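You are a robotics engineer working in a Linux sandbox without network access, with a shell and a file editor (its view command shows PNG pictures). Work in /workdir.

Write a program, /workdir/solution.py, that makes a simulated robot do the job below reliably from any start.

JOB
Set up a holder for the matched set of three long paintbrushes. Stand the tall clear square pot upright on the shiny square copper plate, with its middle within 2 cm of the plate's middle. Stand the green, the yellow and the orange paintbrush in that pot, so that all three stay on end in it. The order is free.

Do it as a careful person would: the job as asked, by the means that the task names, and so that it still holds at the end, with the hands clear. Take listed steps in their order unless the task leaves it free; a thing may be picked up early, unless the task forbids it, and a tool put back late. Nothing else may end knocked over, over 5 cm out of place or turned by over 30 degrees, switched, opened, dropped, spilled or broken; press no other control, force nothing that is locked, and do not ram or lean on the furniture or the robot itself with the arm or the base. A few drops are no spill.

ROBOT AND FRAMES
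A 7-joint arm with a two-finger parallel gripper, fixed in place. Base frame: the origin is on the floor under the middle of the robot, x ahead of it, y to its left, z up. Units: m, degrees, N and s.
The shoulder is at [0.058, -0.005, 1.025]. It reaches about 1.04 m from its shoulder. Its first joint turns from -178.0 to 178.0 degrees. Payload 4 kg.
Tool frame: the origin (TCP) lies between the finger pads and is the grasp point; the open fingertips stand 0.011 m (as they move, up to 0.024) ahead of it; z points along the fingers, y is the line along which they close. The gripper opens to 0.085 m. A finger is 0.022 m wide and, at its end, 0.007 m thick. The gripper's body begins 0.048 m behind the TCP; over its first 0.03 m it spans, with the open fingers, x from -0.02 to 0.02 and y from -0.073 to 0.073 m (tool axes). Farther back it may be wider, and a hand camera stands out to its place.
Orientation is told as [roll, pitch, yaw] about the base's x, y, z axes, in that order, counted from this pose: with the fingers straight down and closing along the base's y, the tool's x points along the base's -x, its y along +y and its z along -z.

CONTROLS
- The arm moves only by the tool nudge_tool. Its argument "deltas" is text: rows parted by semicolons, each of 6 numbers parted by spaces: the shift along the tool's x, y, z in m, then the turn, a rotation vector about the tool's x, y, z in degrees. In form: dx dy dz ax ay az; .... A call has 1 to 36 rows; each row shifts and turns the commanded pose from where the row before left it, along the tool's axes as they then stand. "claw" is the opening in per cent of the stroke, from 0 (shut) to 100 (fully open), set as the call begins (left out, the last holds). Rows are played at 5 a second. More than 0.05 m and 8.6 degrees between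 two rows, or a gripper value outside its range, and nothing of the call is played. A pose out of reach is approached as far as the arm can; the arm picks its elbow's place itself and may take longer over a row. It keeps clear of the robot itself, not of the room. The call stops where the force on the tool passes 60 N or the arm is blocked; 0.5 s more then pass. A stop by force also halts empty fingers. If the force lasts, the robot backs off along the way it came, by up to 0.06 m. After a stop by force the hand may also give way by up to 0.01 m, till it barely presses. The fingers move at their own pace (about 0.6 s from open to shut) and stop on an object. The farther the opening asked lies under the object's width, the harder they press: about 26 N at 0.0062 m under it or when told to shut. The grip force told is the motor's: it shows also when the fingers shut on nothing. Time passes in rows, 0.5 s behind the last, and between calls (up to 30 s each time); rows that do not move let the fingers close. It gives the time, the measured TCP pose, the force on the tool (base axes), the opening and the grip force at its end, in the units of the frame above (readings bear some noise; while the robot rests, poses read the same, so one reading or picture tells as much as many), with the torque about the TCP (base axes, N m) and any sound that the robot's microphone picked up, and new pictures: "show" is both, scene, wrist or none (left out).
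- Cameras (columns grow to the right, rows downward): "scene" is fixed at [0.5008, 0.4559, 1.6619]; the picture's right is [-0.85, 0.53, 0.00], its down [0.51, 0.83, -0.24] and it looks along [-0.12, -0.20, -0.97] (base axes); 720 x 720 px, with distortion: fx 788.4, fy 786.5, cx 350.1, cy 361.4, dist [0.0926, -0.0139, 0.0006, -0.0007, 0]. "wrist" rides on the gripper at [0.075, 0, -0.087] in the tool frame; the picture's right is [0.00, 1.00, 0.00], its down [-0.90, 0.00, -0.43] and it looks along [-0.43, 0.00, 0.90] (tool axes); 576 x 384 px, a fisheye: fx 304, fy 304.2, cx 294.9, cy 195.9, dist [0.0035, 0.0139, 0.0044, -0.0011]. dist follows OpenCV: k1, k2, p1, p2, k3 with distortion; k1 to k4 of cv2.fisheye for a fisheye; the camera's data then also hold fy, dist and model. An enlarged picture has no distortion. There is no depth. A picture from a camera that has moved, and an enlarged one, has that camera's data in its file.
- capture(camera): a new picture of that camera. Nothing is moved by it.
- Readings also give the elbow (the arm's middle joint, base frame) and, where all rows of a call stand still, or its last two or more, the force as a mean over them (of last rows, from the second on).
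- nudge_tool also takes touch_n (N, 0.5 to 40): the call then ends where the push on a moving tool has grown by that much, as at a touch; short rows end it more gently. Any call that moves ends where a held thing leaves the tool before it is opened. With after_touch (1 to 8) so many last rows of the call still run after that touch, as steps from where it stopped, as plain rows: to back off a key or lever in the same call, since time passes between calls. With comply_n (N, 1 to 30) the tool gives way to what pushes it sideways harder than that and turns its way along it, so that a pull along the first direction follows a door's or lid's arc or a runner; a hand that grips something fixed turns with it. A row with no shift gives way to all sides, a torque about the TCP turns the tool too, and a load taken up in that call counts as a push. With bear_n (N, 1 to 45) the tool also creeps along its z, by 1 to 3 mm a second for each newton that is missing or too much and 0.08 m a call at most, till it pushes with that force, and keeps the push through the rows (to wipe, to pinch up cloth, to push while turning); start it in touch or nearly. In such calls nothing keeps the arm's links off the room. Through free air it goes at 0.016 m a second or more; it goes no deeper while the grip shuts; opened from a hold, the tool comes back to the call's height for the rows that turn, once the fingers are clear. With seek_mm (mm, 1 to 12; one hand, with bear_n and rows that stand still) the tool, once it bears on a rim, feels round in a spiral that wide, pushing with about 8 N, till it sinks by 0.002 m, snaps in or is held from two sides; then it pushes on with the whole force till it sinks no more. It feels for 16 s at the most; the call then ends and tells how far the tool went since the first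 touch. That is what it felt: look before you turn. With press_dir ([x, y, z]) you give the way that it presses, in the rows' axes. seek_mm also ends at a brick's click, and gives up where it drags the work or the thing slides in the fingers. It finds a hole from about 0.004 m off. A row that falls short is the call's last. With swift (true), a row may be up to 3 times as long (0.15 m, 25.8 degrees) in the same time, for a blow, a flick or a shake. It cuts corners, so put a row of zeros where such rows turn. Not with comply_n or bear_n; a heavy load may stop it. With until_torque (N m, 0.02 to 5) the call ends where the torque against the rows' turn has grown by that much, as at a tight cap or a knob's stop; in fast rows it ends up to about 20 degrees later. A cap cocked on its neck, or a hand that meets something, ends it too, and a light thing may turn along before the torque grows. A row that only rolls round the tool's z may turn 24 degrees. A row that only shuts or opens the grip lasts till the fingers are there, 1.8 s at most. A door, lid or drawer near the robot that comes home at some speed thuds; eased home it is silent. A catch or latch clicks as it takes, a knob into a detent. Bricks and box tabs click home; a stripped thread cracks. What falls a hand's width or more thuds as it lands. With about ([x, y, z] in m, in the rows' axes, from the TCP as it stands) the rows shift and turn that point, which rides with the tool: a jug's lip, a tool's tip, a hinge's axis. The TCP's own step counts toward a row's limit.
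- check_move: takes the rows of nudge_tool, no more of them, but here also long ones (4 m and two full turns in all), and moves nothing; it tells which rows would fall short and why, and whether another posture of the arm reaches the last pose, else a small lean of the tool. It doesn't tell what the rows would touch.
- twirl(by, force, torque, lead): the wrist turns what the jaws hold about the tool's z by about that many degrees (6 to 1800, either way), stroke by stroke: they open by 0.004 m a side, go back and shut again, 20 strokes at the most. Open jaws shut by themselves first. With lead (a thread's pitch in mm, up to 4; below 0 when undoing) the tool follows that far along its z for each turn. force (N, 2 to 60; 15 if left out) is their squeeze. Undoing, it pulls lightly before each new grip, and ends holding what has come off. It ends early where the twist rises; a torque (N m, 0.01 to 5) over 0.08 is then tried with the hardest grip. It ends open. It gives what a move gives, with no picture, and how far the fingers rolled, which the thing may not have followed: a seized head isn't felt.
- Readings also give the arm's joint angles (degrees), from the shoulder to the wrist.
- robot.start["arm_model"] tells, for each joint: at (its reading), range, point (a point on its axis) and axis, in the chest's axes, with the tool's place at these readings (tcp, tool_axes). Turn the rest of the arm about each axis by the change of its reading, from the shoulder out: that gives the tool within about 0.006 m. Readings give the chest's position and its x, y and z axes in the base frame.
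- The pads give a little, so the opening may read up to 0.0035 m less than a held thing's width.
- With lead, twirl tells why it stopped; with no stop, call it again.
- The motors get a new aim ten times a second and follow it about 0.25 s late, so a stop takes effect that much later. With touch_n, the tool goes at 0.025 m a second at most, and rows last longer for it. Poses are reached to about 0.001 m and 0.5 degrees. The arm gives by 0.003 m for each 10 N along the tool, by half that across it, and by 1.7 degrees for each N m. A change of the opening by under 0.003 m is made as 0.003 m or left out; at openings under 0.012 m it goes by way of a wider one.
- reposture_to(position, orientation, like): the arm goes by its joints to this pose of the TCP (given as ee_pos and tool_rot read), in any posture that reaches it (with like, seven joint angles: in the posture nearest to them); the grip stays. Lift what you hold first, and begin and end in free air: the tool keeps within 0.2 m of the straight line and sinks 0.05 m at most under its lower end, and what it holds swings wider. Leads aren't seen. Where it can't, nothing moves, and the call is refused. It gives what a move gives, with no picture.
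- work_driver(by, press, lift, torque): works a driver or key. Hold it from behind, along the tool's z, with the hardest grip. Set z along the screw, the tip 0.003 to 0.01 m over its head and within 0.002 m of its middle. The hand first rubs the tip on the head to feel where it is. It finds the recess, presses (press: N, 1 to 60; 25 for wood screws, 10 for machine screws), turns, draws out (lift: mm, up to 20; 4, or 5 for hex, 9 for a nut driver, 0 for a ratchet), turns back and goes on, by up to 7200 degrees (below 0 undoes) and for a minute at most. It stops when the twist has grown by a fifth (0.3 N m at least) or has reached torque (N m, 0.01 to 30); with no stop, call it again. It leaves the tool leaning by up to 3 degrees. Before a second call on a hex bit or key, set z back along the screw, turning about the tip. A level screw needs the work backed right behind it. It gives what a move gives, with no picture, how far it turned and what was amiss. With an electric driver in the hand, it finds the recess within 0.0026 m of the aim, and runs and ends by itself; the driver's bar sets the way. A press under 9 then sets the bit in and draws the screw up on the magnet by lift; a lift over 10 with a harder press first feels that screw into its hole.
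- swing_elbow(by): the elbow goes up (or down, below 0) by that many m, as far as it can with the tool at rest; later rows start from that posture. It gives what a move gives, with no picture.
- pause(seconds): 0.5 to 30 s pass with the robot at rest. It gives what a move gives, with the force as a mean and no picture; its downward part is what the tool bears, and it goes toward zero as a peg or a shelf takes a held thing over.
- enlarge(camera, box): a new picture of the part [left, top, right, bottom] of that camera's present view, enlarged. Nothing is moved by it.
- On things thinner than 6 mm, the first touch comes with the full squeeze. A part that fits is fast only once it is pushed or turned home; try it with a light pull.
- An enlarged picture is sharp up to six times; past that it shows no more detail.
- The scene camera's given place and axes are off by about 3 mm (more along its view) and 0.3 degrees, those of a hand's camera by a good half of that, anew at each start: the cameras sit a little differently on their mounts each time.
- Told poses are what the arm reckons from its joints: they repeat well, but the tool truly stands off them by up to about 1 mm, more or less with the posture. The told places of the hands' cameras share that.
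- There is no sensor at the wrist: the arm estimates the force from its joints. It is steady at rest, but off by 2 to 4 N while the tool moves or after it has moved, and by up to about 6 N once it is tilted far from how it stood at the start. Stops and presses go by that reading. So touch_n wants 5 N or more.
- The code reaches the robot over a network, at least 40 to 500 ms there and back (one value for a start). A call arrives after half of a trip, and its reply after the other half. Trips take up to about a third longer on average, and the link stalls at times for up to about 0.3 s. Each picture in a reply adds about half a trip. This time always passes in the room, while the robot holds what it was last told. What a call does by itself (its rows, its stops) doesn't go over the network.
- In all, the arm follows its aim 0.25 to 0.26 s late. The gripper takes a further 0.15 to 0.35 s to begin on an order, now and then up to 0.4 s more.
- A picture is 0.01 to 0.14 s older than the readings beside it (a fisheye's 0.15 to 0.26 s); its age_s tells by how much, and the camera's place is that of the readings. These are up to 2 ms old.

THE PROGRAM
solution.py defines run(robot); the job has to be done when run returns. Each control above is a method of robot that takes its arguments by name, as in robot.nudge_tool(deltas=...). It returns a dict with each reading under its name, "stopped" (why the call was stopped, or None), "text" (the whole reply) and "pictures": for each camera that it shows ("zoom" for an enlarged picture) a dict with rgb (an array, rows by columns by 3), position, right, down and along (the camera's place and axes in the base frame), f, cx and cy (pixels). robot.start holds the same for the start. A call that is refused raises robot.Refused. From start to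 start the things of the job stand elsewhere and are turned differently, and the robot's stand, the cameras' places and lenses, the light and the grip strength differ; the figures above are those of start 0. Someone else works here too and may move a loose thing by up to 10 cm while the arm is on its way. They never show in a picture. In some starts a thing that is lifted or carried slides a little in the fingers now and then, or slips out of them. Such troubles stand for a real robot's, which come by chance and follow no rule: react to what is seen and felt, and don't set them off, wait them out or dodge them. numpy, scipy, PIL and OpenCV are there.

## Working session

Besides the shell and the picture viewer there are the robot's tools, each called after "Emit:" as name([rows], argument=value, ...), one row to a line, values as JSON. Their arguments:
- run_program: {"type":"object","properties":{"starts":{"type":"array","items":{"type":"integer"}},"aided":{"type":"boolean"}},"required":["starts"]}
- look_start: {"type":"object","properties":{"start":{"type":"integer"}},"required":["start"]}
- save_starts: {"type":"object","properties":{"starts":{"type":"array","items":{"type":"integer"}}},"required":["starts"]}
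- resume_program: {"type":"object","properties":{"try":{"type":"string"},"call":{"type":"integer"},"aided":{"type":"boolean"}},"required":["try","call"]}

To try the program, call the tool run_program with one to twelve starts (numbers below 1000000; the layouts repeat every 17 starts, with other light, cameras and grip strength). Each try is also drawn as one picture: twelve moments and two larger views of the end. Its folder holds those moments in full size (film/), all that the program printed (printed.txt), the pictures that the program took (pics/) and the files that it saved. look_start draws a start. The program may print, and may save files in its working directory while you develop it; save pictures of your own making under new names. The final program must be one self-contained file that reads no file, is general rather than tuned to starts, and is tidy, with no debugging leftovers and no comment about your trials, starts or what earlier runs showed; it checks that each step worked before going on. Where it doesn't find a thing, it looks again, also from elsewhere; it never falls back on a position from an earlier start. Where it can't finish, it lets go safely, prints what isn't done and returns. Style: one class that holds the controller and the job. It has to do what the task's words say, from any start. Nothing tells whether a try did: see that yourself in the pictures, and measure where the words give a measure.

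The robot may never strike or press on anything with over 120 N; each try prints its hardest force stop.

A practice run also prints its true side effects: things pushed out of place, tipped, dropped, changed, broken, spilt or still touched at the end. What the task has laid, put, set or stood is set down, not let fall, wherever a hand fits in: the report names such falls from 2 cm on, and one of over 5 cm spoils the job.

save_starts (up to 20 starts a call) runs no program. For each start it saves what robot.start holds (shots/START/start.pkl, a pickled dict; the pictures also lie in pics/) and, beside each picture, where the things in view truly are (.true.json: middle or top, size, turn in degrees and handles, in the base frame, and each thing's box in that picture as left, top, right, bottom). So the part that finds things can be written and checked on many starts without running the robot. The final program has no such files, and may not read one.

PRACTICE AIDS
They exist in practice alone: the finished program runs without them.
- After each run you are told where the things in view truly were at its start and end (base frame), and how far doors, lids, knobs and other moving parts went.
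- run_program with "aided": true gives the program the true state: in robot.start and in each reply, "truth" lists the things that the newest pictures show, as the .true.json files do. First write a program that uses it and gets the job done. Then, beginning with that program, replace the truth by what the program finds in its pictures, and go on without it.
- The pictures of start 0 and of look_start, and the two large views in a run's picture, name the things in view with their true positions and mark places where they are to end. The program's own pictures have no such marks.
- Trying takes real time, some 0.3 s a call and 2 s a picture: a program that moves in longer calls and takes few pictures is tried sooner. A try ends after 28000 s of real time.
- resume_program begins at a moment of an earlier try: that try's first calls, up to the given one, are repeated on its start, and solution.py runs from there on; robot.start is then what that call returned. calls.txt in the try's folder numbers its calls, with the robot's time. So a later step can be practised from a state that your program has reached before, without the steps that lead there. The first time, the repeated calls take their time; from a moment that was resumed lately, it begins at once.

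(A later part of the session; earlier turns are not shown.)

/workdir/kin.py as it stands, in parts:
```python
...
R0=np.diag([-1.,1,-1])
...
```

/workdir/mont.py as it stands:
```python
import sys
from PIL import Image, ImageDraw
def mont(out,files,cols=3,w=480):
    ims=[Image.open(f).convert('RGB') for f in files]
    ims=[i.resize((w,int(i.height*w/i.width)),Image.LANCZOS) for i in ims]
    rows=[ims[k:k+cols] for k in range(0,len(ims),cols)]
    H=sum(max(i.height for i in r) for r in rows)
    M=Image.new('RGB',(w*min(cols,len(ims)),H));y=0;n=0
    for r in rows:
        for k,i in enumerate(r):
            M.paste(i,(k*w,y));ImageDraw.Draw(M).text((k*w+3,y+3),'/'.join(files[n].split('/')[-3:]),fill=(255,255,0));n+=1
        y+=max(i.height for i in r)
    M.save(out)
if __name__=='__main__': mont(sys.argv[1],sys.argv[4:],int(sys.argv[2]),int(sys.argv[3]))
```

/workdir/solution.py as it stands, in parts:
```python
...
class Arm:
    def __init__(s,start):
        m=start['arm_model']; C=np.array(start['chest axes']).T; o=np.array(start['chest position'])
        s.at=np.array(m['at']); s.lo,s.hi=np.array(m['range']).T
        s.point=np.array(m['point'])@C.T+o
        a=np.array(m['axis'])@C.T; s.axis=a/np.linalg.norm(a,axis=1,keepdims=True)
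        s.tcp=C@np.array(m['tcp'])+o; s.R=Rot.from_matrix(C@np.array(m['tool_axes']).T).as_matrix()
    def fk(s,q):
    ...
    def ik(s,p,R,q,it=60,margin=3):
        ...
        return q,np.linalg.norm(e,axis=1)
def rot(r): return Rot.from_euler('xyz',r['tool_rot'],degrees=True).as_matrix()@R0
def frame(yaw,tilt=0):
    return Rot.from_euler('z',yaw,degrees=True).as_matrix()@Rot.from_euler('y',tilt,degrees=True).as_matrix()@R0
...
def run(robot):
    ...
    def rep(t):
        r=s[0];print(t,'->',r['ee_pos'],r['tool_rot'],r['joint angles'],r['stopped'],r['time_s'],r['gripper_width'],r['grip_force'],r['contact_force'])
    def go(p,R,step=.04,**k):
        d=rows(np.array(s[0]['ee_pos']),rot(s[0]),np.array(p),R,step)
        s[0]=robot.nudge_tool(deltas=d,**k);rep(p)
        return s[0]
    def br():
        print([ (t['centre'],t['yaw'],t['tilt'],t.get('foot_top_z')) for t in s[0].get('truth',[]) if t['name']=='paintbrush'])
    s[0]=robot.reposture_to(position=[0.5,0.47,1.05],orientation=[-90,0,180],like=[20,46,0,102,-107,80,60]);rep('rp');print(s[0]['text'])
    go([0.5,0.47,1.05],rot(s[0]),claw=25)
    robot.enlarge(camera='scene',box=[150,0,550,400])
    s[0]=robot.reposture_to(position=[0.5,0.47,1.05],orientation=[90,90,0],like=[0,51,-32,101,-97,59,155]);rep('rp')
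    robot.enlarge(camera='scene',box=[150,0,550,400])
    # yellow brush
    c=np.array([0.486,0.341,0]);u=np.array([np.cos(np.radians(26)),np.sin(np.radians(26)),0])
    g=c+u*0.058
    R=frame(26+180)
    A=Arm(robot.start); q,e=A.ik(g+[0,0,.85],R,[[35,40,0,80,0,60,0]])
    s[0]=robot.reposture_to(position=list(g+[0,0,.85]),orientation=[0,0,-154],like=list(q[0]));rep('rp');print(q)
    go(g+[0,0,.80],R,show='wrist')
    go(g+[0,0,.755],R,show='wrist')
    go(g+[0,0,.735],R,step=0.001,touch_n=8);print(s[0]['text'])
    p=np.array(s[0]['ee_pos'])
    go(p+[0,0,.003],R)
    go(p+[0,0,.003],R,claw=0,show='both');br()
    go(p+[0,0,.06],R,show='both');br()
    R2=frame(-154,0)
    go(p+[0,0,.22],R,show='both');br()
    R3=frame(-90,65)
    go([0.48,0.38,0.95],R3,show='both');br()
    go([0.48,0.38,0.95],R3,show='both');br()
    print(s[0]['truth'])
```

```bash
cd /workdir; P=runs/003_start0/pics; cat > geo.py <<'EOF'
import json,numpy as np,cv2
from PIL import Image
def load(f):
    c=json.load(open(f.replace('.png','.json')));c['rgb']=np.array(Image.open(f).convert('RGB'));return c
def project(c,X):
    M=np.array([c['right'],c['down'],c['along']]);Y=(np.asarray(X)-c['position'])@M.T
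    x,y,z=Y[...,0],Y[...,1],Y[...,2];m=c.get('model');d=c.get('dist')
    if m=='fisheye':
        r=np.hypot(x,y)+1e-12;t=np.arctan2(r,z);t2=t*t;k=t*(1+t2*(d[0]+t2*(d[1]+t2*(d[2]+t2*d[3]))))/r;u,v=x*k,y*k
    else:
        u,v=x/z,y/z
        if d is not None:
            r2=u*u+v*v;k=1+r2*(d[0]+r2*(d[1]+r2*d[4]));u,v=u*k+2*d[2]*u*v+d[3]*(r2+2*u*u),v*k+d[2]*(r2+2*v*v)+2*d[3]*u*v
    return np.stack([u*c['f']+c['cx'],v*c.get('fy',c['f'])+c['cy']],-1)
EOF
python3 - <<'EOF'
from geo import *
from kin import *
out=[]
for f,e,ax in [('004',[-89.8,0.1,179.9],0),('007',[-176.1, 90.0, 93.7],1)]:
    c=load(f'runs/003_start0/pics/{f}_zoom.png');R=Rot.from_euler('xyz',e,degrees=True).as_matrix()@R0
    a,b=np.meshgrid(np.arange(-.13,.13,.0004),np.arange(-.28,.04,.0004))
    T=np.zeros(a.shape+(3,));T[...,ax]=a;T[...,2]=b
    uv=project(c,T@R.T+[0.5,0.47,1.05]).astype('f4');im=cv2.remap(c['rgb'],uv[...,0],uv[...,1],1)
    im=(255*(im/255.)**.6).astype('u1')
    for x in np.arange(-.12,.13,.02): u=int((x+.13)/.0004);cv2.line(im,(u,0),(u,799),(255,255,0),1);cv2.putText(im,'%d'%round(x*1000),(u,12),0,.4,(255,0,0))
    for z in np.arange(-.28,.04,.02): u=int((z+.28)/.0004);cv2.line(im,(0,u),(650,u),(255,255,0),1);cv2.putText(im,'%d'%round(z*1000),(0,u),0,.4,(255,0,0))
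    out.append(im)
Image.fromarray(np.hstack(out)).save('v/a.png')
EOF
python3 mont.py v/b.png 3 576 $P/010_wrist.png $P/011_wrist.png $P/015_wrist.png $P/017_wrist.png $P/019_wrist.png $P/019_scene.png
```

```text
(no output)
```

View /workdir/v/a.png

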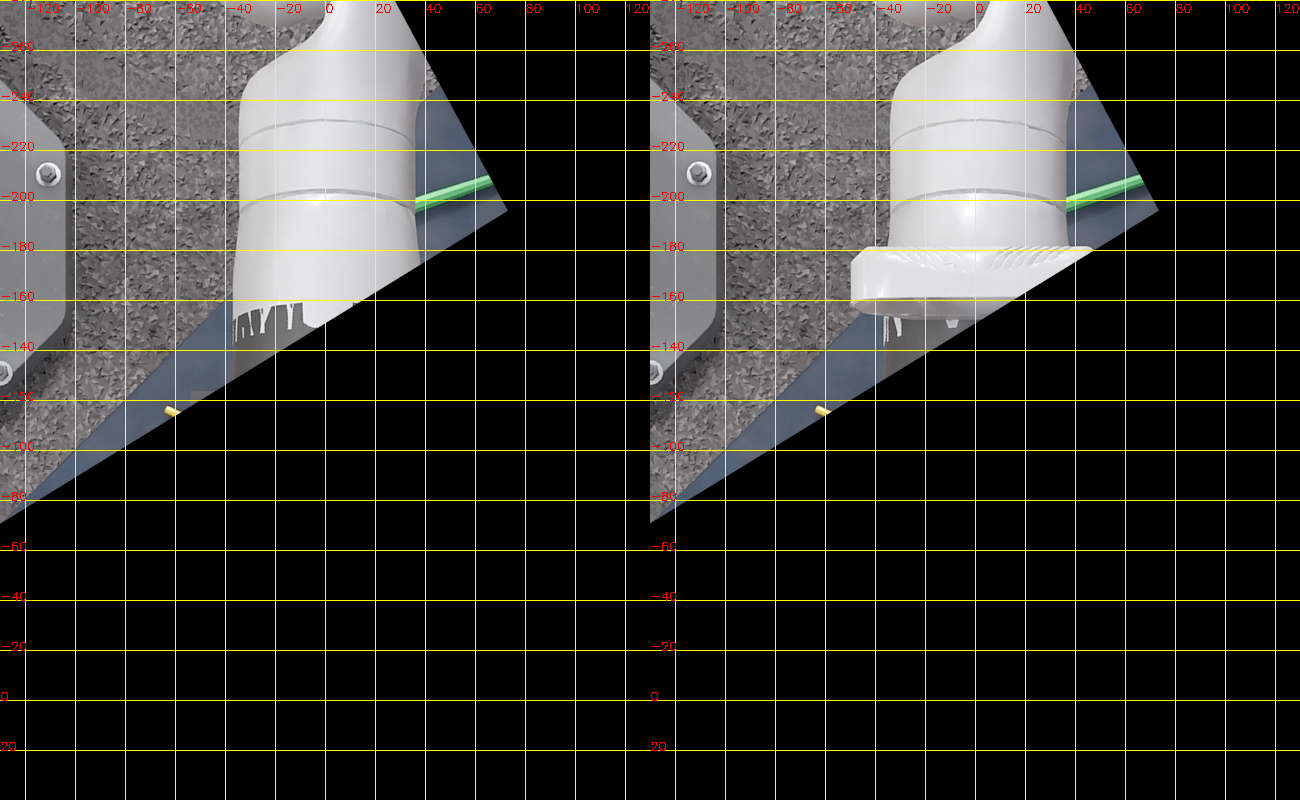

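View /workdir/v/b.png

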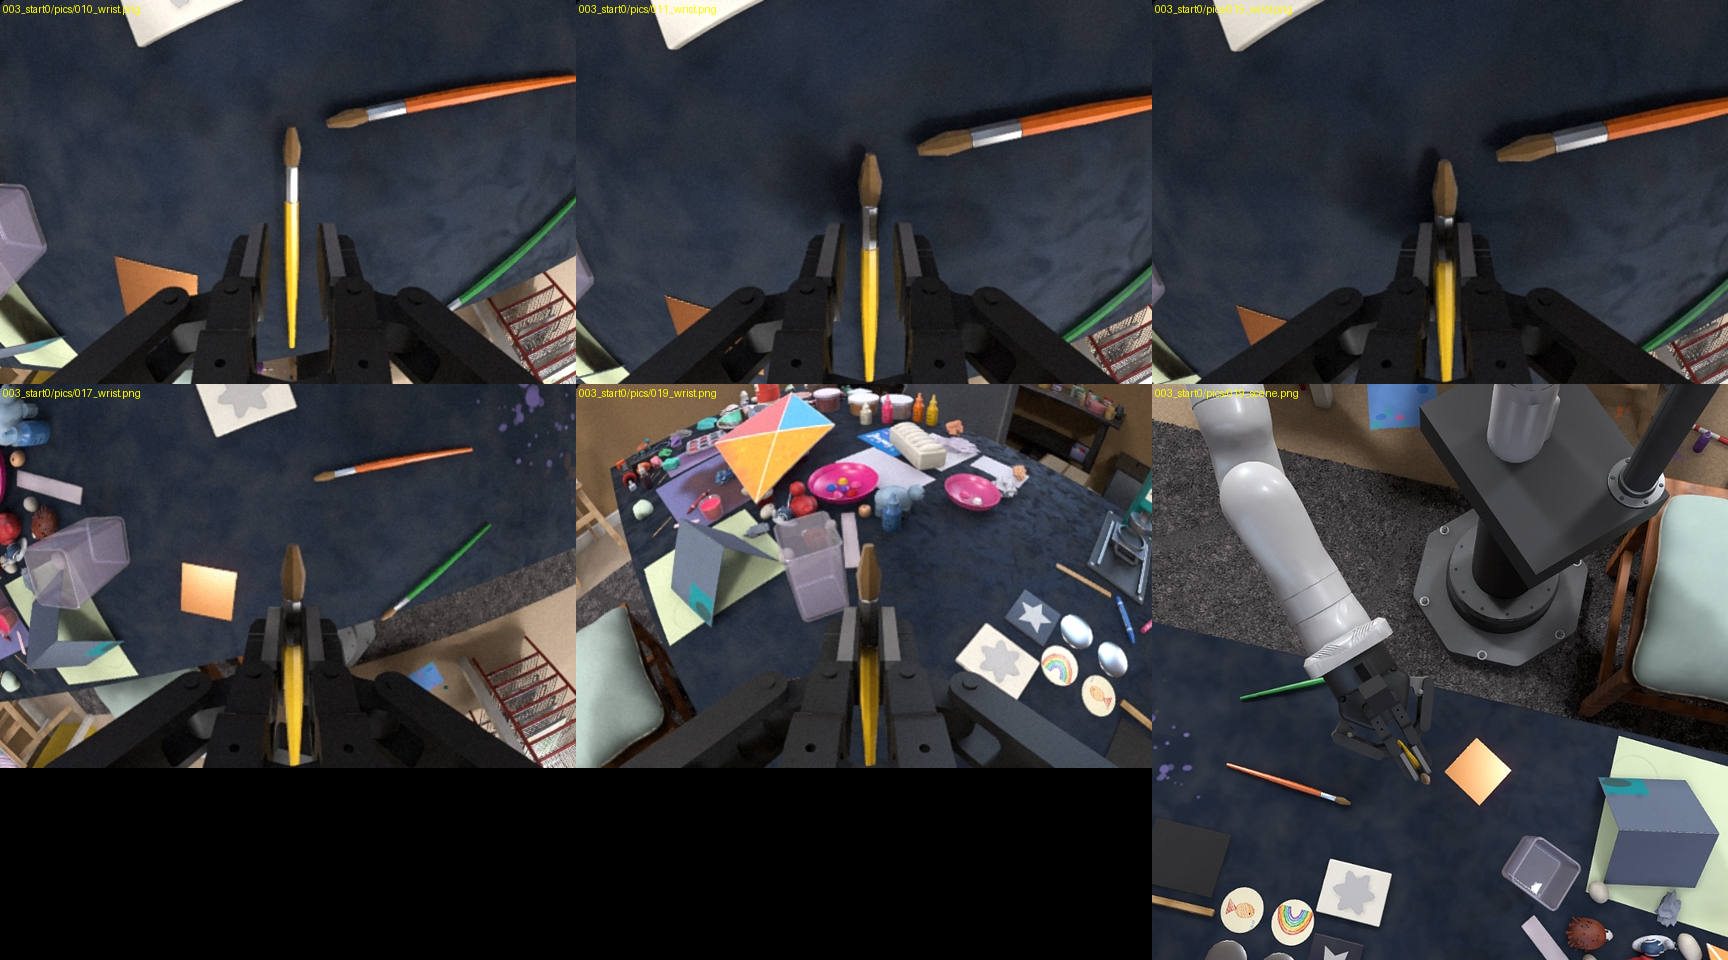

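```bash
cd /workdir; python3 - <<'EOF'
s=open('solution.py').read()
s=s[:s.index("    s[0]=robot.reposture_to(position=[0.5,0.47,1.05],orientation=[-90")]
s+='''
    s[0]=robot.reposture_to(position=[0.5,0.47,1.05],orientation=[-90,0,180],like=[20,46,0,102,-107,80,60]);rep('rp')
    go([0.5,0.47,1.05],rot(s[0]),claw=20)
    robot.enlarge(camera='scene',box=[60,200,480,620])
    s[0]=robot.reposture_to(position=[0.5,0.47,1.05],orientation=[90,90,0],like=[0,51,-32,101,-97,59,155]);rep('rp')
    robot.enlarge(camera='scene',box=[60,200,480,620])
    def pot():
        print([ (t['name'],t['centre'],t['yaw'],t['tilt'],t.get('foot_top_z')) for t in s[0].get('truth',[]) if t['name'] in('clear brush pot','copper plate')])
    g=np.array([0.408,0.575,0]);R=frame(-157)
    A=Arm(robot.start); q,e=A.ik(g+[0,0,.92],R,[[55,40,0,80,0,60,0]])
    s[0]=robot.reposture_to(position=list(g+[0,0,.92]),orientation=[0,0,-157],like=list(q[0]));rep('rp');print(q)
    go(g+[0,0,.88],R,claw=100,show='wrist')
    go(g+[0,0,.82],R,show='wrist')
    go(g+[0,0,.82],R,claw=68,show='wrist');pot()
    go(g+[0,0,.85],R,show='wrist');pot()
    g=np.array([0.4,0.423,0])
    go(g+[0,0,.85],R,show='both');pot()
    go(g+[0,0,.83],R)
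    go(g+[0,0,.81],R,step=0.001,touch_n=7,show='wrist');pot()
    p=np.array(s[0]['ee_pos'])
    go(p,R,claw=100,show='wrist');pot()
    go(p+[0,0,.1],R,show='both');pot()
    go([.55,.2,.95],R,show='both');pot()
    robot.enlarge(camera='scene',box=[340,430,480,570])
'''
open('solution.py','w').write(s)
EOF
```

```text
(no output)
```

Emit:
run_program(starts=[0], aided=true)

```text
start 0: the program ran to its end; ended at 41 s after 17 calls; force stops 0; side effects: none; picture: runs/004_start0/film.png
truly, at the start (base frame, m): clear brush pot middle [0.408, 0.575, 0.779], turned -157.0 degrees; copper plate middle [0.4, 0.423, 0.721], turned -75.0 degrees; paintbrush middle [0.555, 0.175, 0.725], turned 161.0 degrees; clear pot top [0.408, 0.575, 0.724], turned -157.0 degrees; paintbrush middle [0.486, 0.341, 0.725], turned 26.0 degrees; paintbrush middle [0.644, 0.294, 0.725], turned 131.0 degrees
truly, at the end (base frame, m): clear brush pot middle [0.399, 0.423, 0.781], turned -157.0 degrees; copper plate middle [0.4, 0.423, 0.721], turned -75.0 degrees; paintbrush middle [0.555, 0.175, 0.725], turned 161.0 degrees; clear pot top [0.399, 0.423, 0.726], turned -157.0 degrees; paintbrush middle [0.486, 0.341, 0.725], turned 26.0 degrees; paintbrush middle [0.644, 0.294, 0.725], turned 131.0 degrees; wet plaster plaque middle [0.636, 0.473, 0.724], turned -45.0 degrees; scratch art board middle [0.814, 0.306, 0.721], turned -45.0 degrees; fish picture disc middle [0.778, 0.41, 0.721], turned -45.0 degrees; rainbow picture disc middle [0.727, 0.461, 0.721], turned -45.0 degrees; wooden stylus middle [0.857, 0.348, 0.724], turned -45.0 degrees; powdered star tile middle [0.707, 0.538, 0.722], turned -45.0 degrees; badge shell middle [0.826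, 0.459, 0.722], turned -45.0 degrees; blank plywood gift tag middle [0.928, 0.176, 0.721], turned -45.0 degrees; badge shell middle [0.775, 0.509, 0.722], turned -45.0 degrees
5, -7.2, 80.7, -33.1] None 26.1 0.0851 0.0 [-0.2, -1.3, 0.6]
[0.408 0.575 0.82 ] -> [0.4074, 0.5757, 0.8207] [-0.2, -0.2, -156.8] [61.2, 62.1, 7.7, 44.9, -7.4, 73.4, -32.2] None 27.1 0.0851 0.1 [-1.3, -1.2, 0.5]
[0.408 0.575 0.82 ] -> [0.4078, 0.5747, 0.8203] [0.1, 0.3, -157.3] [61.5, 61.7, 8.1, 45.8, -7.2, 72.7, -32.8] None 28.4 0.0661 17.7 [-1.1, -0.7, 2.7]
[('clear brush pot', [0.408, 0.574, 0.779], -157.0, 0, [0.72, 0.839]), ('copper plate', [0.4, 0.423, 0.721], -75.0, 0, [0.72, 0.722])]
[0.408 0.575 0.85 ] -> [0.4085, 0.5744, 0.8478] [-0.1, -0.3, -156.9] [61.0, 60.7, 7.8, 42.9, -7.2, 77.0, -32.4] None 29.1 0.0661 25.6 [0.2, -0.1, -1.7]
[('clear brush pot', [0.408, 0.574, 0.807], -157.0, 1, [0.747, 0.866]), ('copper plate', [0.4, 0.423, 0.721], -75.0, 0, [0.72, 0.722])]
[0.4   0.423 0.85 ] -> [0.4004, 0.4238, 0.8513] [-0.1, 0.0, -156.9] [54.9, 42.2, 6.7, 81.9, -5.5, 56.2, -23.7] None 31.3 0.0661 25.6 [-1.7, -1.1, -0.5]
[('clear brush pot', [0.4, 0.423, 0.81], -157.0, 0, [0.751, 0.869]), ('copper plate', [0.4, 0.423, 0.721], -75.0, 0, [0.72, 0.722])]
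[0.4   0.423 0.83 ] -> [0.3998, 0.4227, 0.8302] [0.3, 0.4, -156.9] [55.2, 43.6, 6.8, 83.6, -5.4, 52.9, -24.0] None 32.9 0.0661 26.0 [-0.2, -0.7, 0.5]
[0.4   0.423 0.81 ] -> [0.4001, 0.4232, 0.8222] [0.0, 0.1, -156.9] [54.8, 44.4, 6.4, 83.7, -5.7, 52.1, -23.6] stopped in row 14: the force on the tool changed by as much as was asked; the commanded pose now lies on the row's line, as far along as the tool got 36.2 0.0661 26.2 [0.5, -0.4, 0.7]
[('clear brush pot', [0.4, 0.423, 0.781], -157.0, 0, [0.722, 0.84]), ('copper plate', [0.4, 0.423, 0.721], -75.0, 0, [0.72, 0.722])]
[0.4001 0.4232 0.8222] -> [0.4, 0.4232, 0.8222] [0.0, 0.1, -156.9] [54.8, 44.4, 6.4, 83.7, -5.7, 52.1, -23.6] None 37.5 0.0851 0.2 [0.4, -0.5, -0.2]
[('clear brush pot', [0.399, 0.423, 0.781], -157.0, 0, [0.722, 0.84]), ('copper plate', [0.4, 0.423, 0.721], -75.0, 0, [0.72, 0.722])]
[0.4001 0.4232 0.9222] -> [0.4008, 0.4227, 0.9222] [0.1, -0.1, -156.9] [54.8, 37.4, 6.7, 76.6, -4.4, 66.4, -24.5] None 38.7 0.0851 0.0 [0.6, -0.3, 0.6]
[('clear brush pot', [0.399, 0.423, 0.781], -157.0, 0, [0.722, 0.84]), ('copper plate', [0.4, 0.423, 0.721], -75.0, 0, [0.72, 0.722])]
[0.55, 0.2, 0.95] -> [0.5492, 0.1992, 0.9491] [-0.1, -0.3, -157.3] [26.3, 34.2, 7.5, 77.3, -4.5, 69.1, 4.2] None 40.7 0.0851 0.0 [-0.5, -1.1, 0.4]
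[('clear brush pot', [0.399, 0.423, 0.781], -157.0, 0, [0.722, 0.84]), ('copper plate', [0.4, 0.423, 0.721], -75.0, 0, [0.72, 0.722])]
```

```bash
cd /workdir; P=runs/004_start0/pics; ls $P | grep png | tr '\n' ' '; python3 - <<'EOF'
from geo import *
from kin import *
import glob
out=[]
Z=sorted(glob.glob('runs/004_start0/pics/*zoom.png'))
for f,e,ax in [(Z[0],[-89.8,0.1,179.9],0),(Z[1],[-176.1, 90.0, 93.7],1)]:
    c=load(f);R=Rot.from_euler('xyz',e,degrees=True).as_matrix()@R0
    a,b=np.meshgrid(np.arange(-.13,.13,.0004),np.arange(-.22,.04,.0004))
    T=np.zeros(a.shape+(3,));T[...,ax]=a;T[...,2]=b
    uv=project(c,T@R.T+[0.5,0.47,1.05]).astype('f4');im=cv2.remap(c['rgb'],uv[...,0],uv[...,1],1)
    im=(255*(im/255.)**.6).astype('u1')
    for x in np.arange(-.12,.13,.02): u=int((x+.13)/.0004);cv2.line(im,(u,0),(u,799),(255,255,0),1);cv2.putText(im,'%d'%round(x*1000),(u,12),0,.4,(255,0,0))
    for z in np.arange(-.22,.04,.02): u=int((z+.22)/.0004);cv2.line(im,(0,u),(650,u),(255,255,0),1);cv2.putText(im,'%d'%round(z*1000),(0,u),0,.4,(255,0,0))
    out.append(im)
Image.fromarray(np.hstack(out)).save('v/a.png')
W=sorted(glob.glob('runs/004_start0/pics/*wrist.png'))
from mont import mont
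mont('v/b.png',[W[1],W[3],W[4],W[5],W[6],W[8],W[9],Z[2]],4,440)
EOF
```

```text
000_scene.png 000_wrist.png 004_zoom.png 007_zoom.png 010_wrist.png 011_wrist.png 012_wrist.png 013_wrist.png 014_scene.png 014_wrist.png 016_wrist.png 017_wrist.png 019_scene.png 019_wrist.png 020_scene.png 020_wrist.png 021_zoom.png 
```

View /workdir/v/a.png

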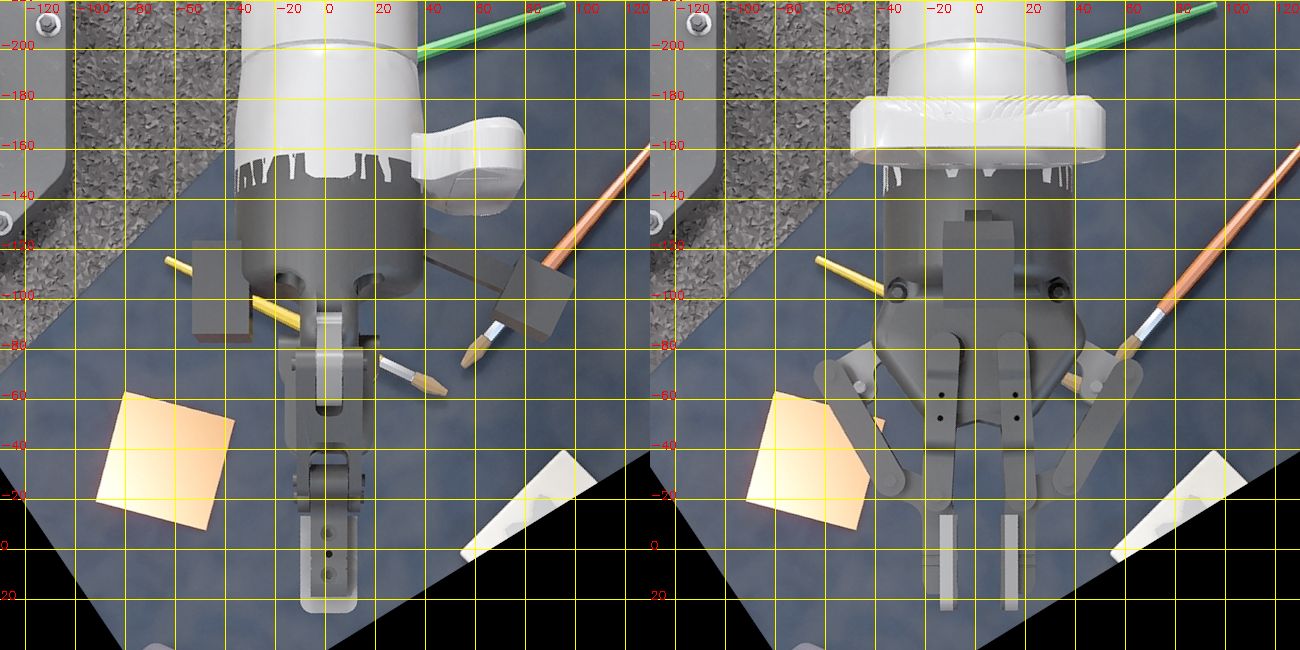

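View /workdir/v/b.png

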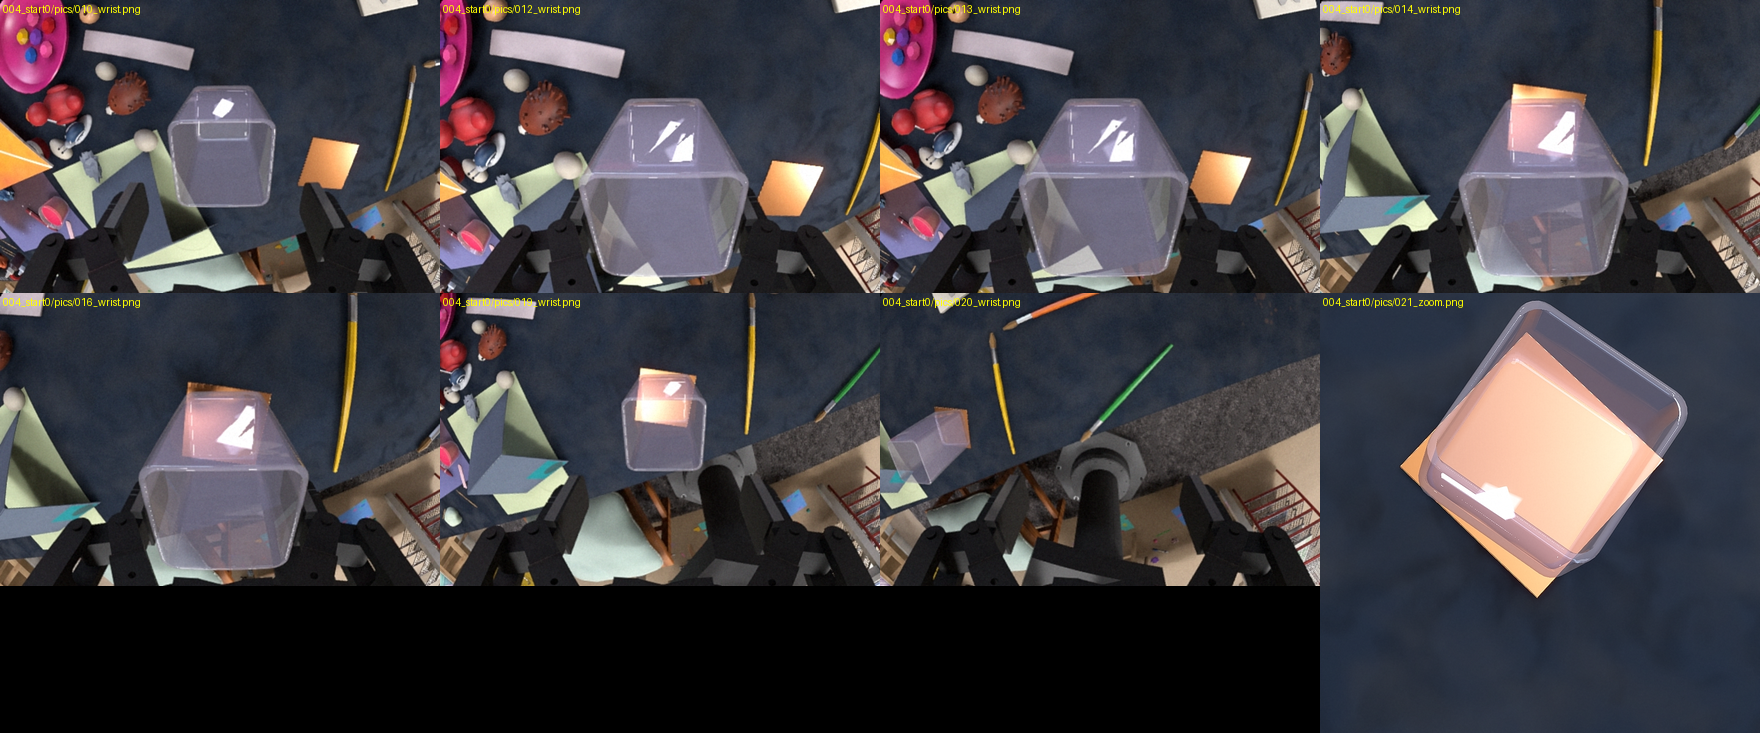

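```bash
cd /workdir; cat > proto.py <<'EOF'
import itertools
import numpy as np
from scipy.spatial.transform import Rotation as Rot

UP = np.array([0., 0., 1.])
TABLE = 0.72
POT_W, POT_H, POT_FLOOR = 0.066, 0.118, 0.004
BRUSH_L = 0.19

def heading(a):
    a = np.radians(a)
    return np.stack([np.cos(a), np.sin(a), np.zeros_like(a)], -1)
def azimuth(v): return np.degrees(np.arctan2(v[1], v[0]))
def wrap(a, period=360): return (a + period / 2) % period - period / 2
def unit(v): return v / np.linalg.norm(v, axis=-1, keepdims=True)
def attitude(yaw, tilt=0, roll=0):
    return Rot.from_euler('ZYX', [yaw, -tilt, roll], degrees=True).as_matrix() * [1, -1, -1]
def angles(R):
    a = Rot.from_matrix(R * [1, -1, -1]).as_euler('ZYX', degrees=True)
    return a * [1, -1, 1]

class Dropped(Exception): pass

class Job:
    def __init__(self, robot):
        self.robot = robot
        s = robot.start
        m = s['arm_model']; C = np.array(s['chest axes']).T; o = np.array(s['chest position'])
        self.q_ref = np.array(m['at']); self.q_lo, self.q_hi = np.array(m['range']).T
        self.pivots = np.array(m['point']) @ C.T + o
        self.axes = unit(np.array(m['axis']) @ C.T)
        self.tcp_ref = C @ np.array(m['tcp']) + o
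        self.R_ref = Rot.from_matrix(C @ np.array(m['tool_axes']).T).as_matrix()
        self.shoulder = self.pivots[1]
        self.take(s); self.aim = self.p, self.R

    def take(self, r):
        self.last = r
        self.p = np.array(r['ee_pos'])
        self.R = Rot.from_euler('xyz', r['tool_rot'], degrees=True).as_matrix() * [-1, 1, -1]
        self.q = np.array(r['joint angles']); self.width = r['gripper_width']
        return r

    def forward(self, q):
        R, t, P, A = np.tile(np.eye(3), (len(q), 1, 1)), np.zeros((len(q), 3)), [], []
        for j in range(7):
            P.append(R @ self.pivots[j] + t); A.append(R @ self.axes[j])
            R = R @ Rot.from_rotvec(np.radians(q[:, j:j+1] - self.q_ref[j]) * self.axes[j]).as_matrix()
            t = P[-1] - R @ self.pivots[j]
        return R @ self.tcp_ref + t, R @ self.R_ref, np.stack(P, 1), np.stack(A, 1)

    def posture(self, p, R):
        az = azimuth(p - self.shoulder); rel = wrap(angles(R)[0] - az)
        lo, hi = self.q_lo + 6, self.q_hi - 6
        lo[1], hi[1], lo[3] = -10, 85, 14
        q = np.array([[az + s, 45, 1.4 * s, 75, 0, 55, r] for s in (0, -35, 35) for r in (rel, rel - 360 * np.sign(rel))], float)
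        for _ in range(40):
            q = np.clip(q, lo, hi)
            pp, RR, P, A = self.forward(q)
            e = np.hstack([p - pp, 0.3 * Rot.from_matrix(R @ RR.transpose(0, 2, 1)).as_rotvec()])
            Jt = np.concatenate([np.cross(A, pp[:, None] - P), 0.3 * A], 2)
            d = np.degrees(Jt @ np.linalg.solve(Jt.transpose(0, 2, 1) @ Jt + 2e-4 * np.eye(6), e[..., None]))[..., 0]
            Jt = Jt * (((q + d > lo) & (q + d < hi)) | ((q > lo) & (q < hi)))[..., None]
            d = np.degrees(Jt @ np.linalg.solve(Jt.transpose(0, 2, 1) @ Jt + 2e-4 * np.eye(6), e[..., None]))[..., 0]
            q = q + d * np.minimum(1, 20 / (np.abs(d).max(1, keepdims=True) + 1e-9))
        q = np.clip(q, lo, hi)[np.linalg.norm(e, axis=1) < 5e-4]
        if not len(q): return None
        return q[np.argmin(np.abs(q[:, 2]) + 0.3 * np.abs(q[:, 6]) + 0.3 * np.abs(q[:, 4]))]

    def rows(self, path, step, turn):
        (p, R), out = self.aim, []
        for p1, R1 in path:
            w = Rot.from_matrix(R.T @ R1).as_rotvec()
            n = int(max(1, np.ceil(np.linalg.norm(p1 - p) / step), np.ceil(np.degrees(np.linalg.norm(w)) / turn)))
            for i in range(n):
                Ri = R @ Rot.from_rotvec(w * i / n).as_matrix()
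                out.append(' '.join('%.6f' % v for v in [*(Ri.T @ (p1 - p) / n), *np.degrees(w / n)]))
            p, R = p1, R1
        return out

    def reachable(self, path):
        r = self.robot.check_move(deltas='; '.join(self.rows(path, 0.15, 40)))
        if 'would fall short' in r: print('   short:', r['text'][:200])
        return 'would fall short' not in r

    def move(self, path, step=0.04, turn=7, **kw):
        rows = self.rows(path, step, turn)
        for i in range(0, len(rows), 36):
            r = self.take(self.robot.nudge_tool(deltas='; '.join(rows[i:i + 36]), **kw))
            if r['stopped']:
                print('   STOP', r['stopped'][:150], self.p, self.width)
                self.aim = self.p, self.R
                return r['stopped']
        self.aim = path[-1]
        e = np.linalg.norm(self.p - self.aim[0]), np.degrees(Rot.from_matrix(self.R.T @ self.aim[1]).magnitude())
        if e[0] > 0.0025 or e[1] > 1.2:
            print('   off', e, self.q); self.aim = self.p, self.R

    def grip(self, width):
        self.take(self.robot.nudge_tool(deltas='0 0 0 0 0 0; 0 0 0 0 0 0', claw=float(np.clip(width / 0.00085, 0, 100))))

    def repost(self, p, R):
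        q = self.posture(p, R)
        e = Rot.from_matrix(R * [-1, 1, -1]).as_euler('xyz', degrees=True)
        self.take(self.robot.reposture_to(position=list(p), orientation=list(e), like=list(q)))
        self.aim = p, R
        print('   repost', q.round(), self.q)

    def sweep(self, a, b, other=False):
        (p0, R0), (p1, R1) = a, b
        e0, e1 = angles(R0), angles(R1)
        az0, az1 = azimuth(p0 - self.shoulder), azimuth(p1 - self.shoulder)
        rel0 = self.q[6] + wrap(e0[0] - az0 - self.q[6]) if abs(self.q[6]) > 90 else wrap(e0[0] - az0)
        rel1 = wrap(e1[0] - az1)
        if other: rel1 -= 360 * np.sign(rel1)
        e0[0], e1[0] = az0 + rel0, az1 + rel1
        n = int(max(1, np.ceil(np.abs(e1 - e0).max() / 28)))
        return [(p0 + (p1 - p0) * t, attitude(*(e0 + (e1 - e0) * t))) for t in np.arange(1, n + 1) / n]

    def aloft(self, p, R, z):
        p = np.array([p[0], p[1], max(z, p[2])])
        for _ in range(20):
            if np.linalg.norm(p - 0.31 * R[:, 2] - self.shoulder) < 0.70: break
            p = p - 0.01 * heading(azimuth(p - self.shoulder))
        return p, R

    def travel(self, goal, then=(), z=0.95, **kw):
        a, b = self.aloft(*self.aim, z), self.aloft(*goal, z)
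        for other in (False, True):
            path = [a] + self.sweep(a, b, other) + [goal]
            if self.reachable(path + list(then)):
                return self.move(path, **kw)
        self.move([self.aloft(*a, 1.0)]); self.repost(*self.aloft(*b, 1.0))
        return self.move([b, goal], **kw)

    def clearance(self, p, R, width, pts):
        h = width / 2
        boxes = np.array([[-.011, .011, h, h + .007, -.014, .024], [-.011, .011, h, h + .013, -.014, .019],
                          [-.014, .014, h, min(h + .040, .073), -.036, -.012], [-.020, .020, h, .073, -.096, -.034],
                          [-.020, .020, -1, .045, -.1, -.048], [-.039, .039, -1, .039, -.32, -.099],
                          [-.055, 0, -1, .025, -.124, -.084], [.066, .101, -1, .015, -.118, -.082],
                          [0, .082, -1, .048, -.175, -.112]])
        t = (pts - p) @ R; t[:, 1] = np.abs(t[:, 1])
        d = np.maximum(boxes[:, 0::2] - t[:, None], t[:, None] - boxes[:, 1::2])
        return np.linalg.norm(np.maximum(d, 0), axis=2).min()

    def pot_points(self, c, yaw):
        s = np.linspace(-1, 1, 9) * POT_W / 2; e = np.full(9, POT_W / 2)
        ring = np.vstack([np.c_[s, e], np.c_[s, -e], np.c_[e, s], np.c_[-e, s]]) @ heading(np.array([yaw, yaw + 90]))
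        return np.vstack([ring + c + UP * z for z in np.linspace(0, POT_H, 12)])

    # ---- truth
    def truth(self, look=False):
        if look: self.last = self.robot.capture(camera='scene')
        T = self.last['truth']; out = {'b': []}
        for t in T:
            if t['name'] == 'clear brush pot': out['pot'] = (np.array(t['centre']) - UP * POT_H / 2, t['yaw'], t['tilt'])
            if t['name'] == 'copper plate': out['plate'] = (np.array(t['centre']) + UP * .001, t['yaw'])
            if t['name'] == 'paintbrush':
                el = np.radians(t['tilt']); d = heading(t['yaw']) * np.cos(el) + UP * np.sin(el)
                out['b'].append((np.array(t['centre']) - d * BRUSH_L / 2, d))
        return out

    def log(self, tag, k=None):
        T = self.truth()
        if k is None:
            c, yaw, tilt = T['pot']; print('  ', tag, 't', self.last['time_s'], 'pot in hand', ((c - self.p) @ self.R * 1000).round(), 'yaw', wrap(yaw - angles(self.R)[0], 90).round(), 'tilt', tilt, 'w', self.width, self.last['grip_force'])
        elif len(T['b']) == 3:
            f, d = T['b'][k]; dt = d @ self.R
            print('  ', tag, 't', self.last['time_s'], 'mid in hand', ((f + d * .095 - self.p) @ self.R * 1000).round(), 'ang', np.degrees(np.arctan2(dt[2], dt[0])).round(), np.degrees(dt[1]).round(), 'w', self.width, self.last['grip_force'])

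    def park(self):
        self.travel((0.42 * heading(-10) + UP * 1.03, attitude(40)))

    def move_pot(self, T):
        c, yaw, _ = T['pot']; plate = T['plate'][0]
        g = c + UP * (POT_H - 0.016); az = azimuth(g - self.shoulder)
        opts = sorted(itertools.product(yaw + 90 * np.arange(4), (0, 12, 24, 34)), key=lambda o: abs(wrap(o[0] - az)) / 4 + o[1])
        for y, tilt in opts:
            R = attitude(y, tilt)
            if self.posture(g, R) is not None and self.posture(g + UP * .07, R) is not None: break
        print(' pot grasp', wrap(y - az).round(), tilt)
        self.grip(0.085)
        self.travel((g + UP * .07, R), [(g, R)])
        if np.linalg.norm(self.truth()['pot'][0] - c) > .003: print(' MOVED pot (hover)', self.last['time_s']); return
        self.move([(g, R)], step=0.015)
        if np.linalg.norm(self.truth()['pot'][0] - c) > .003: print(' MOVED pot (down)'); self.move([(g + UP * .07, R)]); return
        self.grip(0.056); self.log('gripped')
        r = np.linalg.norm((plate - self.shoulder)[:2])
        psi = azimuth(plate - self.shoulder) + np.degrees(np.arccos(np.clip((r * r + .27 ** 2 - .5 ** 2) / (2 * r * .27), -1, 1)))
        R2 = attitude(y + wrap(psi - y, 90), tilt)
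        g2 = plate + UP * (POT_H - 0.016)
        for tag, path, kw in [('lift', [(g + UP * .022, R)], dict(step=.008)), ('carry', [(g2 + UP * .02, R2)], dict(step=.02)), ('down', [(g2 - UP * .006, R2)], dict(step=.0015, touch_n=7))]:
            s = self.move(path, **kw); self.log(tag)
            if self.width < .05: print(' POT LOST'); break
        self.grip(0.085)
        self.move([(self.aim[0] + UP * .07, self.aim[1])], step=.02)

    def stand_brush(self, T, k, standing):
        foot, d = T['b'][k]; c, yaw, _ = T['pot']
        d = unit(d * [1, 1, 0]); foot = foot * [1, 1, 0] + UP * (TABLE + .005)
        obst = np.vstack([self.pot_points(c, yaw)] + [f + dd * np.linspace(0, BRUSH_L, 30)[:, None] for f, dd in standing])
        best = None
        for s, tilt in sorted(itertools.product((.153, .145, .137), (0, -10, -20, 8, 15)), key=lambda o: abs(o[1] + 4) + (.153 - o[0]) * 1000):
            R = attitude(azimuth(d), tilt)
            g = foot + d * s - R[:, 2] * 0.0205 + UP * (0.0002 + .011 * abs(np.sin(np.radians(tilt))))
            cl = min(self.clearance(g + UP * h, R, .022, obst) for h in (0, .03, .06, .09, .12))
            if cl > .008 and self.posture(g, R) is not None and self.posture(g + UP * .05, R) is not None:
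                best = g, R; break
        if best is None: print(' NO GRASP', k); return False
        print(' brush', k, 'grasp', s, tilt, round(cl, 3))
        self.grip(0.022)
        self.travel((g + UP * .05, R), [(g, R)])
        if np.linalg.norm((self.truth()['b'][k][0] - foot)[:2]) > .003: print(' MOVED brush (hover)', self.last['time_s']); return True
        self.move([(g + UP * .01, R)], step=0.015); self.move([(g, R)], step=0.003, touch_n=10)
        if np.linalg.norm((self.truth()['b'][k][0] - foot)[:2]) > .003: print(' MOVED brush (down)'); return True
        self.grip(0); self.log('gripped', k)
        fh, dh = (foot - self.p) @ self.R, d @ self.R
        r = np.linalg.norm((c - self.shoulder)[:2])
        psi = azimuth(c - self.shoulder) + np.degrees(np.arccos(np.clip((r * r + .27 ** 2 - .5 ** 2) / (2 * r * .27), -1, 1)))
        psi += wrap(yaw - psi, 90); u, v = heading(psi), heading(psi + 90)
        vf, vr = [(.014, .020), (-.014, -.020), (0, 0)][len(standing)]
        f1 = c + UP * POT_FLOOR - u * .021 + v * vf; r1 = c + UP * POT_H + u * .019 + v * vr
        a = unit(r1 - f1); y = unit(np.cross(a, u)) * -1
        Rw = np.c_[a, y, np.cross(a, y)]; yh = np.array([0, 1., 0]); Rh = np.c_[dh, yh, np.cross(dh, yh)]
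        R2 = Rot.from_matrix(Rw @ Rh.T).as_matrix()
        end = f1 - R2 @ fh; entry = c + UP * (POT_H + .015) + v * vf * .3 - R2 @ fh
        print('   insert', angles(R2).round(), self.posture(end, R2))
        lift = (g + UP * .05, R)
        steps = [('lift', lambda: self.move([lift], step=.015)), ('up', lambda: self.move([self.aloft(*lift, 1.02)], step=.03)),
                 ('carry', lambda: self.travel((entry, R2), [(end, R2)], z=1.02, step=.03)),
                 ('in', lambda: self.move([(end + UP * .01, R2)], step=.01)), ('down', lambda: self.move([(end, R2)], step=.002, touch_n=7))]
        for tag, f in steps:
            f(); self.log(tag, k)
            if self.width < .003: print(' BRUSH LOST'); return True
        print('   q', self.q)
        self.grip(0.02)
        self.move([(self.aim[0] - R2[:, 2] * .05, R2)], step=.015)
        return True

    def run(self):
        self.repost(0.42 * heading(-10) + UP * 1.03, attitude(40))
        for it in range(9):
            if it: self.park()
            T = self.truth(True)
            c, yaw, tilt = T['pot']
            print('state t', self.last['time_s'], 'pot', c, yaw, tilt, 'plate', T['plate'][0])
            F = heading(np.array([yaw, yaw + 90]))
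            inside = [d[2] > .6 for f, d in T['b']]
            for (f, d), i in zip(T['b'], inside):
                if i: print('    in pot: foot', (F @ (f - c) * 1000).round(), 'rim', (F @ (f + d * .114 / d[2] - c) * 1000).round())
                else: print('    lying', (f + d * .095).round(3), azimuth(d).round())
            if tilt > 20 or len(T['b']) < 3: return
            if np.linalg.norm((c - T['plate'][0])[:2]) > .012: self.move_pot(T); continue
            todo = [k for k in range(3) if not inside[k]]
            if not todo: print('DONE'); return
            todo.sort(key=lambda k: np.linalg.norm(T['b'][k][0] + .15 * T['b'][k][1] - c))
            if not any(self.stand_brush(T, k, [b for b, i in zip(T['b'], inside) if i]) for k in todo): return

def run(robot):
    np.set_printoptions(precision=3, suppress=True)
    Job(robot).run()
EOF
cp proto.py solution.py
```

```text
(no output)
```

Emit:
run_program(starts=[0], aided=true)

```text
start 0: the program crashed; ended at 5 s after 2 calls; force stops 0; side effects: none; picture: runs/005_start0/film.png
truly, at the start (base frame, m): clear brush pot middle [0.408, 0.575, 0.779], turned -157.0 degrees; copper plate middle [0.4, 0.423, 0.721], turned -75.0 degrees; paintbrush middle [0.555, 0.175, 0.725], turned 161.0 degrees; clear pot top [0.408, 0.575, 0.724], turned -157.0 degrees; paintbrush middle [0.486, 0.341, 0.725], turned 26.0 degrees; paintbrush middle [0.644, 0.294, 0.725], turned 131.0 degrees
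truly, at the end (base frame, m): clear brush pot middle [0.408, 0.575, 0.779], turned -157.0 degrees; copper plate middle [0.4, 0.423, 0.721], turned -75.0 degrees; paintbrush middle [0.555, 0.175, 0.725], turned 161.0 degrees; clear pot top [0.408, 0.575, 0.724], turned -157.0 degrees; paintbrush middle [0.486, 0.341, 0.725], turned 26.0 degrees; paintbrush middle [0.644, 0.294, 0.725], turned 131.0 degrees
   repost [-13.   9.  -1. 100.   0.  71.  52.] [-14.4   8.7  -3.2 100.2   0.8  71.   51. ]
Traceback (most recent call last):
  File "solution.py", line 262, in run
    Job(robot).run()
    ~~~~~~~~~~~~~~^^
  File "solution.py", line 247, in run
    print('state t', self.last['time_s'], 'pot', c, yaw, tilt, 'plate', T['plate'][0])
                     ~~~~~~~~~^^^^^^^^^^
KeyError: 'time_s'
```

```bash
cd /workdir; sed -i "s/if look: self.last = self.robot.capture(camera='scene')/if look: self.last = {**self.last, **self.robot.capture(camera='scene')}/" proto.py; cp proto.py solution.py
```

```text
(no output)
```

Emit:
run_program(starts=[0], aided=true)

```text
start 0: the program ran to its end; ended at 117 s after 66 calls; force stops 0; side effects: none; picture: runs/006_start0/film.png
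truly, at the start (base frame, m): clear brush pot middle [0.408, 0.575, 0.779], turned -157.0 degrees; copper plate middle [0.4, 0.423, 0.721], turned -75.0 degrees; paintbrush middle [0.555, 0.175, 0.725], turned 161.0 degrees; clear pot top [0.408, 0.575, 0.724], turned -157.0 degrees; paintbrush middle [0.486, 0.341, 0.725], turned 26.0 degrees; paintbrush middle [0.644, 0.294, 0.725], turned 131.0 degrees
truly, at the end (base frame, m): clear brush pot middle [0.4, 0.422, 0.781], turned -153.0 degrees; copper plate middle [0.4, 0.423, 0.721], turned -75.0 degrees; paintbrush middle [0.391, 0.434, 0.814], turned 117.0 degrees; clear pot top [0.4, 0.422, 0.726], turned -153.0 degrees; paintbrush middle [0.374, 0.423, 0.812], turned 129.0 degrees; paintbrush middle [0.41, 0.444, 0.814], turned 109.0 degrees
5] 131.0
 brush 1 grasp 0.153 0 0.046
   gripped t 37.7 mid in hand [-57.  -0.  20.] ang 0.0 0.0 w 0.0084 25.8
   insert [126.  70.  -9.] [ 15.271  55.419  -6.524 101.076 -73.232  70.398 157.505]
   lift t 39.1 mid in hand [-57.  -0.  21.] ang 0.0 0.0 w 0.0084 26.0
   up t 41.2 mid in hand [-57.   0.  21.] ang -0.0 0.0 w 0.0084 25.7
   carry t 46.4 mid in hand [-56.  -1.  21.] ang -0.0 -0.0 w 0.0084 25.6
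   in t 49.5 mid in hand [-56.  -1.  21.] ang -0.0 -0.0 w 0.0084 25.6
   down t 51.3 mid in hand [-56.  -1.  22.] ang -0.0 -0.0 w 0.0084 25.6
   q [-17.1  81.9 -68.9 100.   -3.1  33.2 104.4]
state t 58.4 pot [0.4   0.423 0.722] -153.0 0 plate [0.4   0.423 0.722]
    lying [0.555 0.175 0.725] 161.0
    in pot: foot [15. 27.] rim [ 26. -25.]
    lying [0.644 0.294 0.725] 131.0
 brush 2 grasp 0.153 0 0.084
   off (np.float64(0.003027416782357141), np.float64(0.30011623122819414)) [ 13.4  71.7 -51.3  57.3  51.5  70.9  73.7]
   gripped t 68.5 mid in hand [-58.  -0.  21.] ang -0.0 0.0 w 0.0084 25.6
   insert [109.  70.   9.] [ 13.983  59.125 -10.79   89.153 -66.662  70.572 141.417]
   lift t 69.8 mid in hand [-58.  -1.  22.] ang -0.0 0.0 w 0.0084 25.8
   up t 72.0 mid in hand [-58.  -1.  21.] ang -0.0 0.0 w 0.0084 26.1
   carry t 75.4 mid in hand [-58.  -1.  22.] ang -1.0 -0.0 w 0.0084 25.6
   in t 78.6 mid in hand [-57.  -1.  22.] ang -1.0 -0.0 w 0.0084 26.0
   down t 80.3 mid in hand [-57.  -1.  22.] ang -1.0 -0.0 w 0.0084 25.9
   q [-14.2  89.4 -78.8  88.2  16.   43.3  82.4]
state t 87.2 pot [0.4   0.423 0.722] -153.0 0 plate [0.4   0.423 0.722]
    lying [0.555 0.175 0.725] 161.0
    in pot: foot [15. 27.] rim [ 26. -25.]
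    in pot: foot [-13.  21.] rim [-20. -25.]
 brush 0 grasp 0.153 0 0.126
   gripped t 97.8 mid in hand [-58.  -1.  22.] ang -0.0 -0.0 w 0.0084 25.5
   insert [117.  71.   0.] [ 14.357  57.064  -8.885  95.512 -69.928  70.135 149.442]
   lift t 99.2 mid in hand [-57.  -1.  22.] ang -0.0 -0.0 w 0.0084 26.2
   up t 101.5 mid in hand [-58.  -1.  22.] ang -0.0 -0.0 w 0.0084 25.6
   carry t 104.9 mid in hand [-58.  -1.  22.] ang -1.0 -0.0 w 0.0084 25.6
   in t 108.1 mid in hand [-57.  -1.  22.] ang -1.0 -0.0 w 0.0084 25.9
   down t 109.8 mid in hand [-57.  -1.  22.] ang 0.0 -0.0 w 0.0084 26.3
   q [-16.8  89.4 -78.9  94.4  18.   39.   83.2]
state t 116.5 pot [0.4   0.422 0.722] -153.0 0 plate [0.4   0.423 0.722]
    in pot: foot [ 3. 22.] rim [  3. -26.]
    in pot: foot [14. 27.] rim [ 25. -25.]
    in pot: foot [-14.  20.] rim [-20. -25.]
DONE
```

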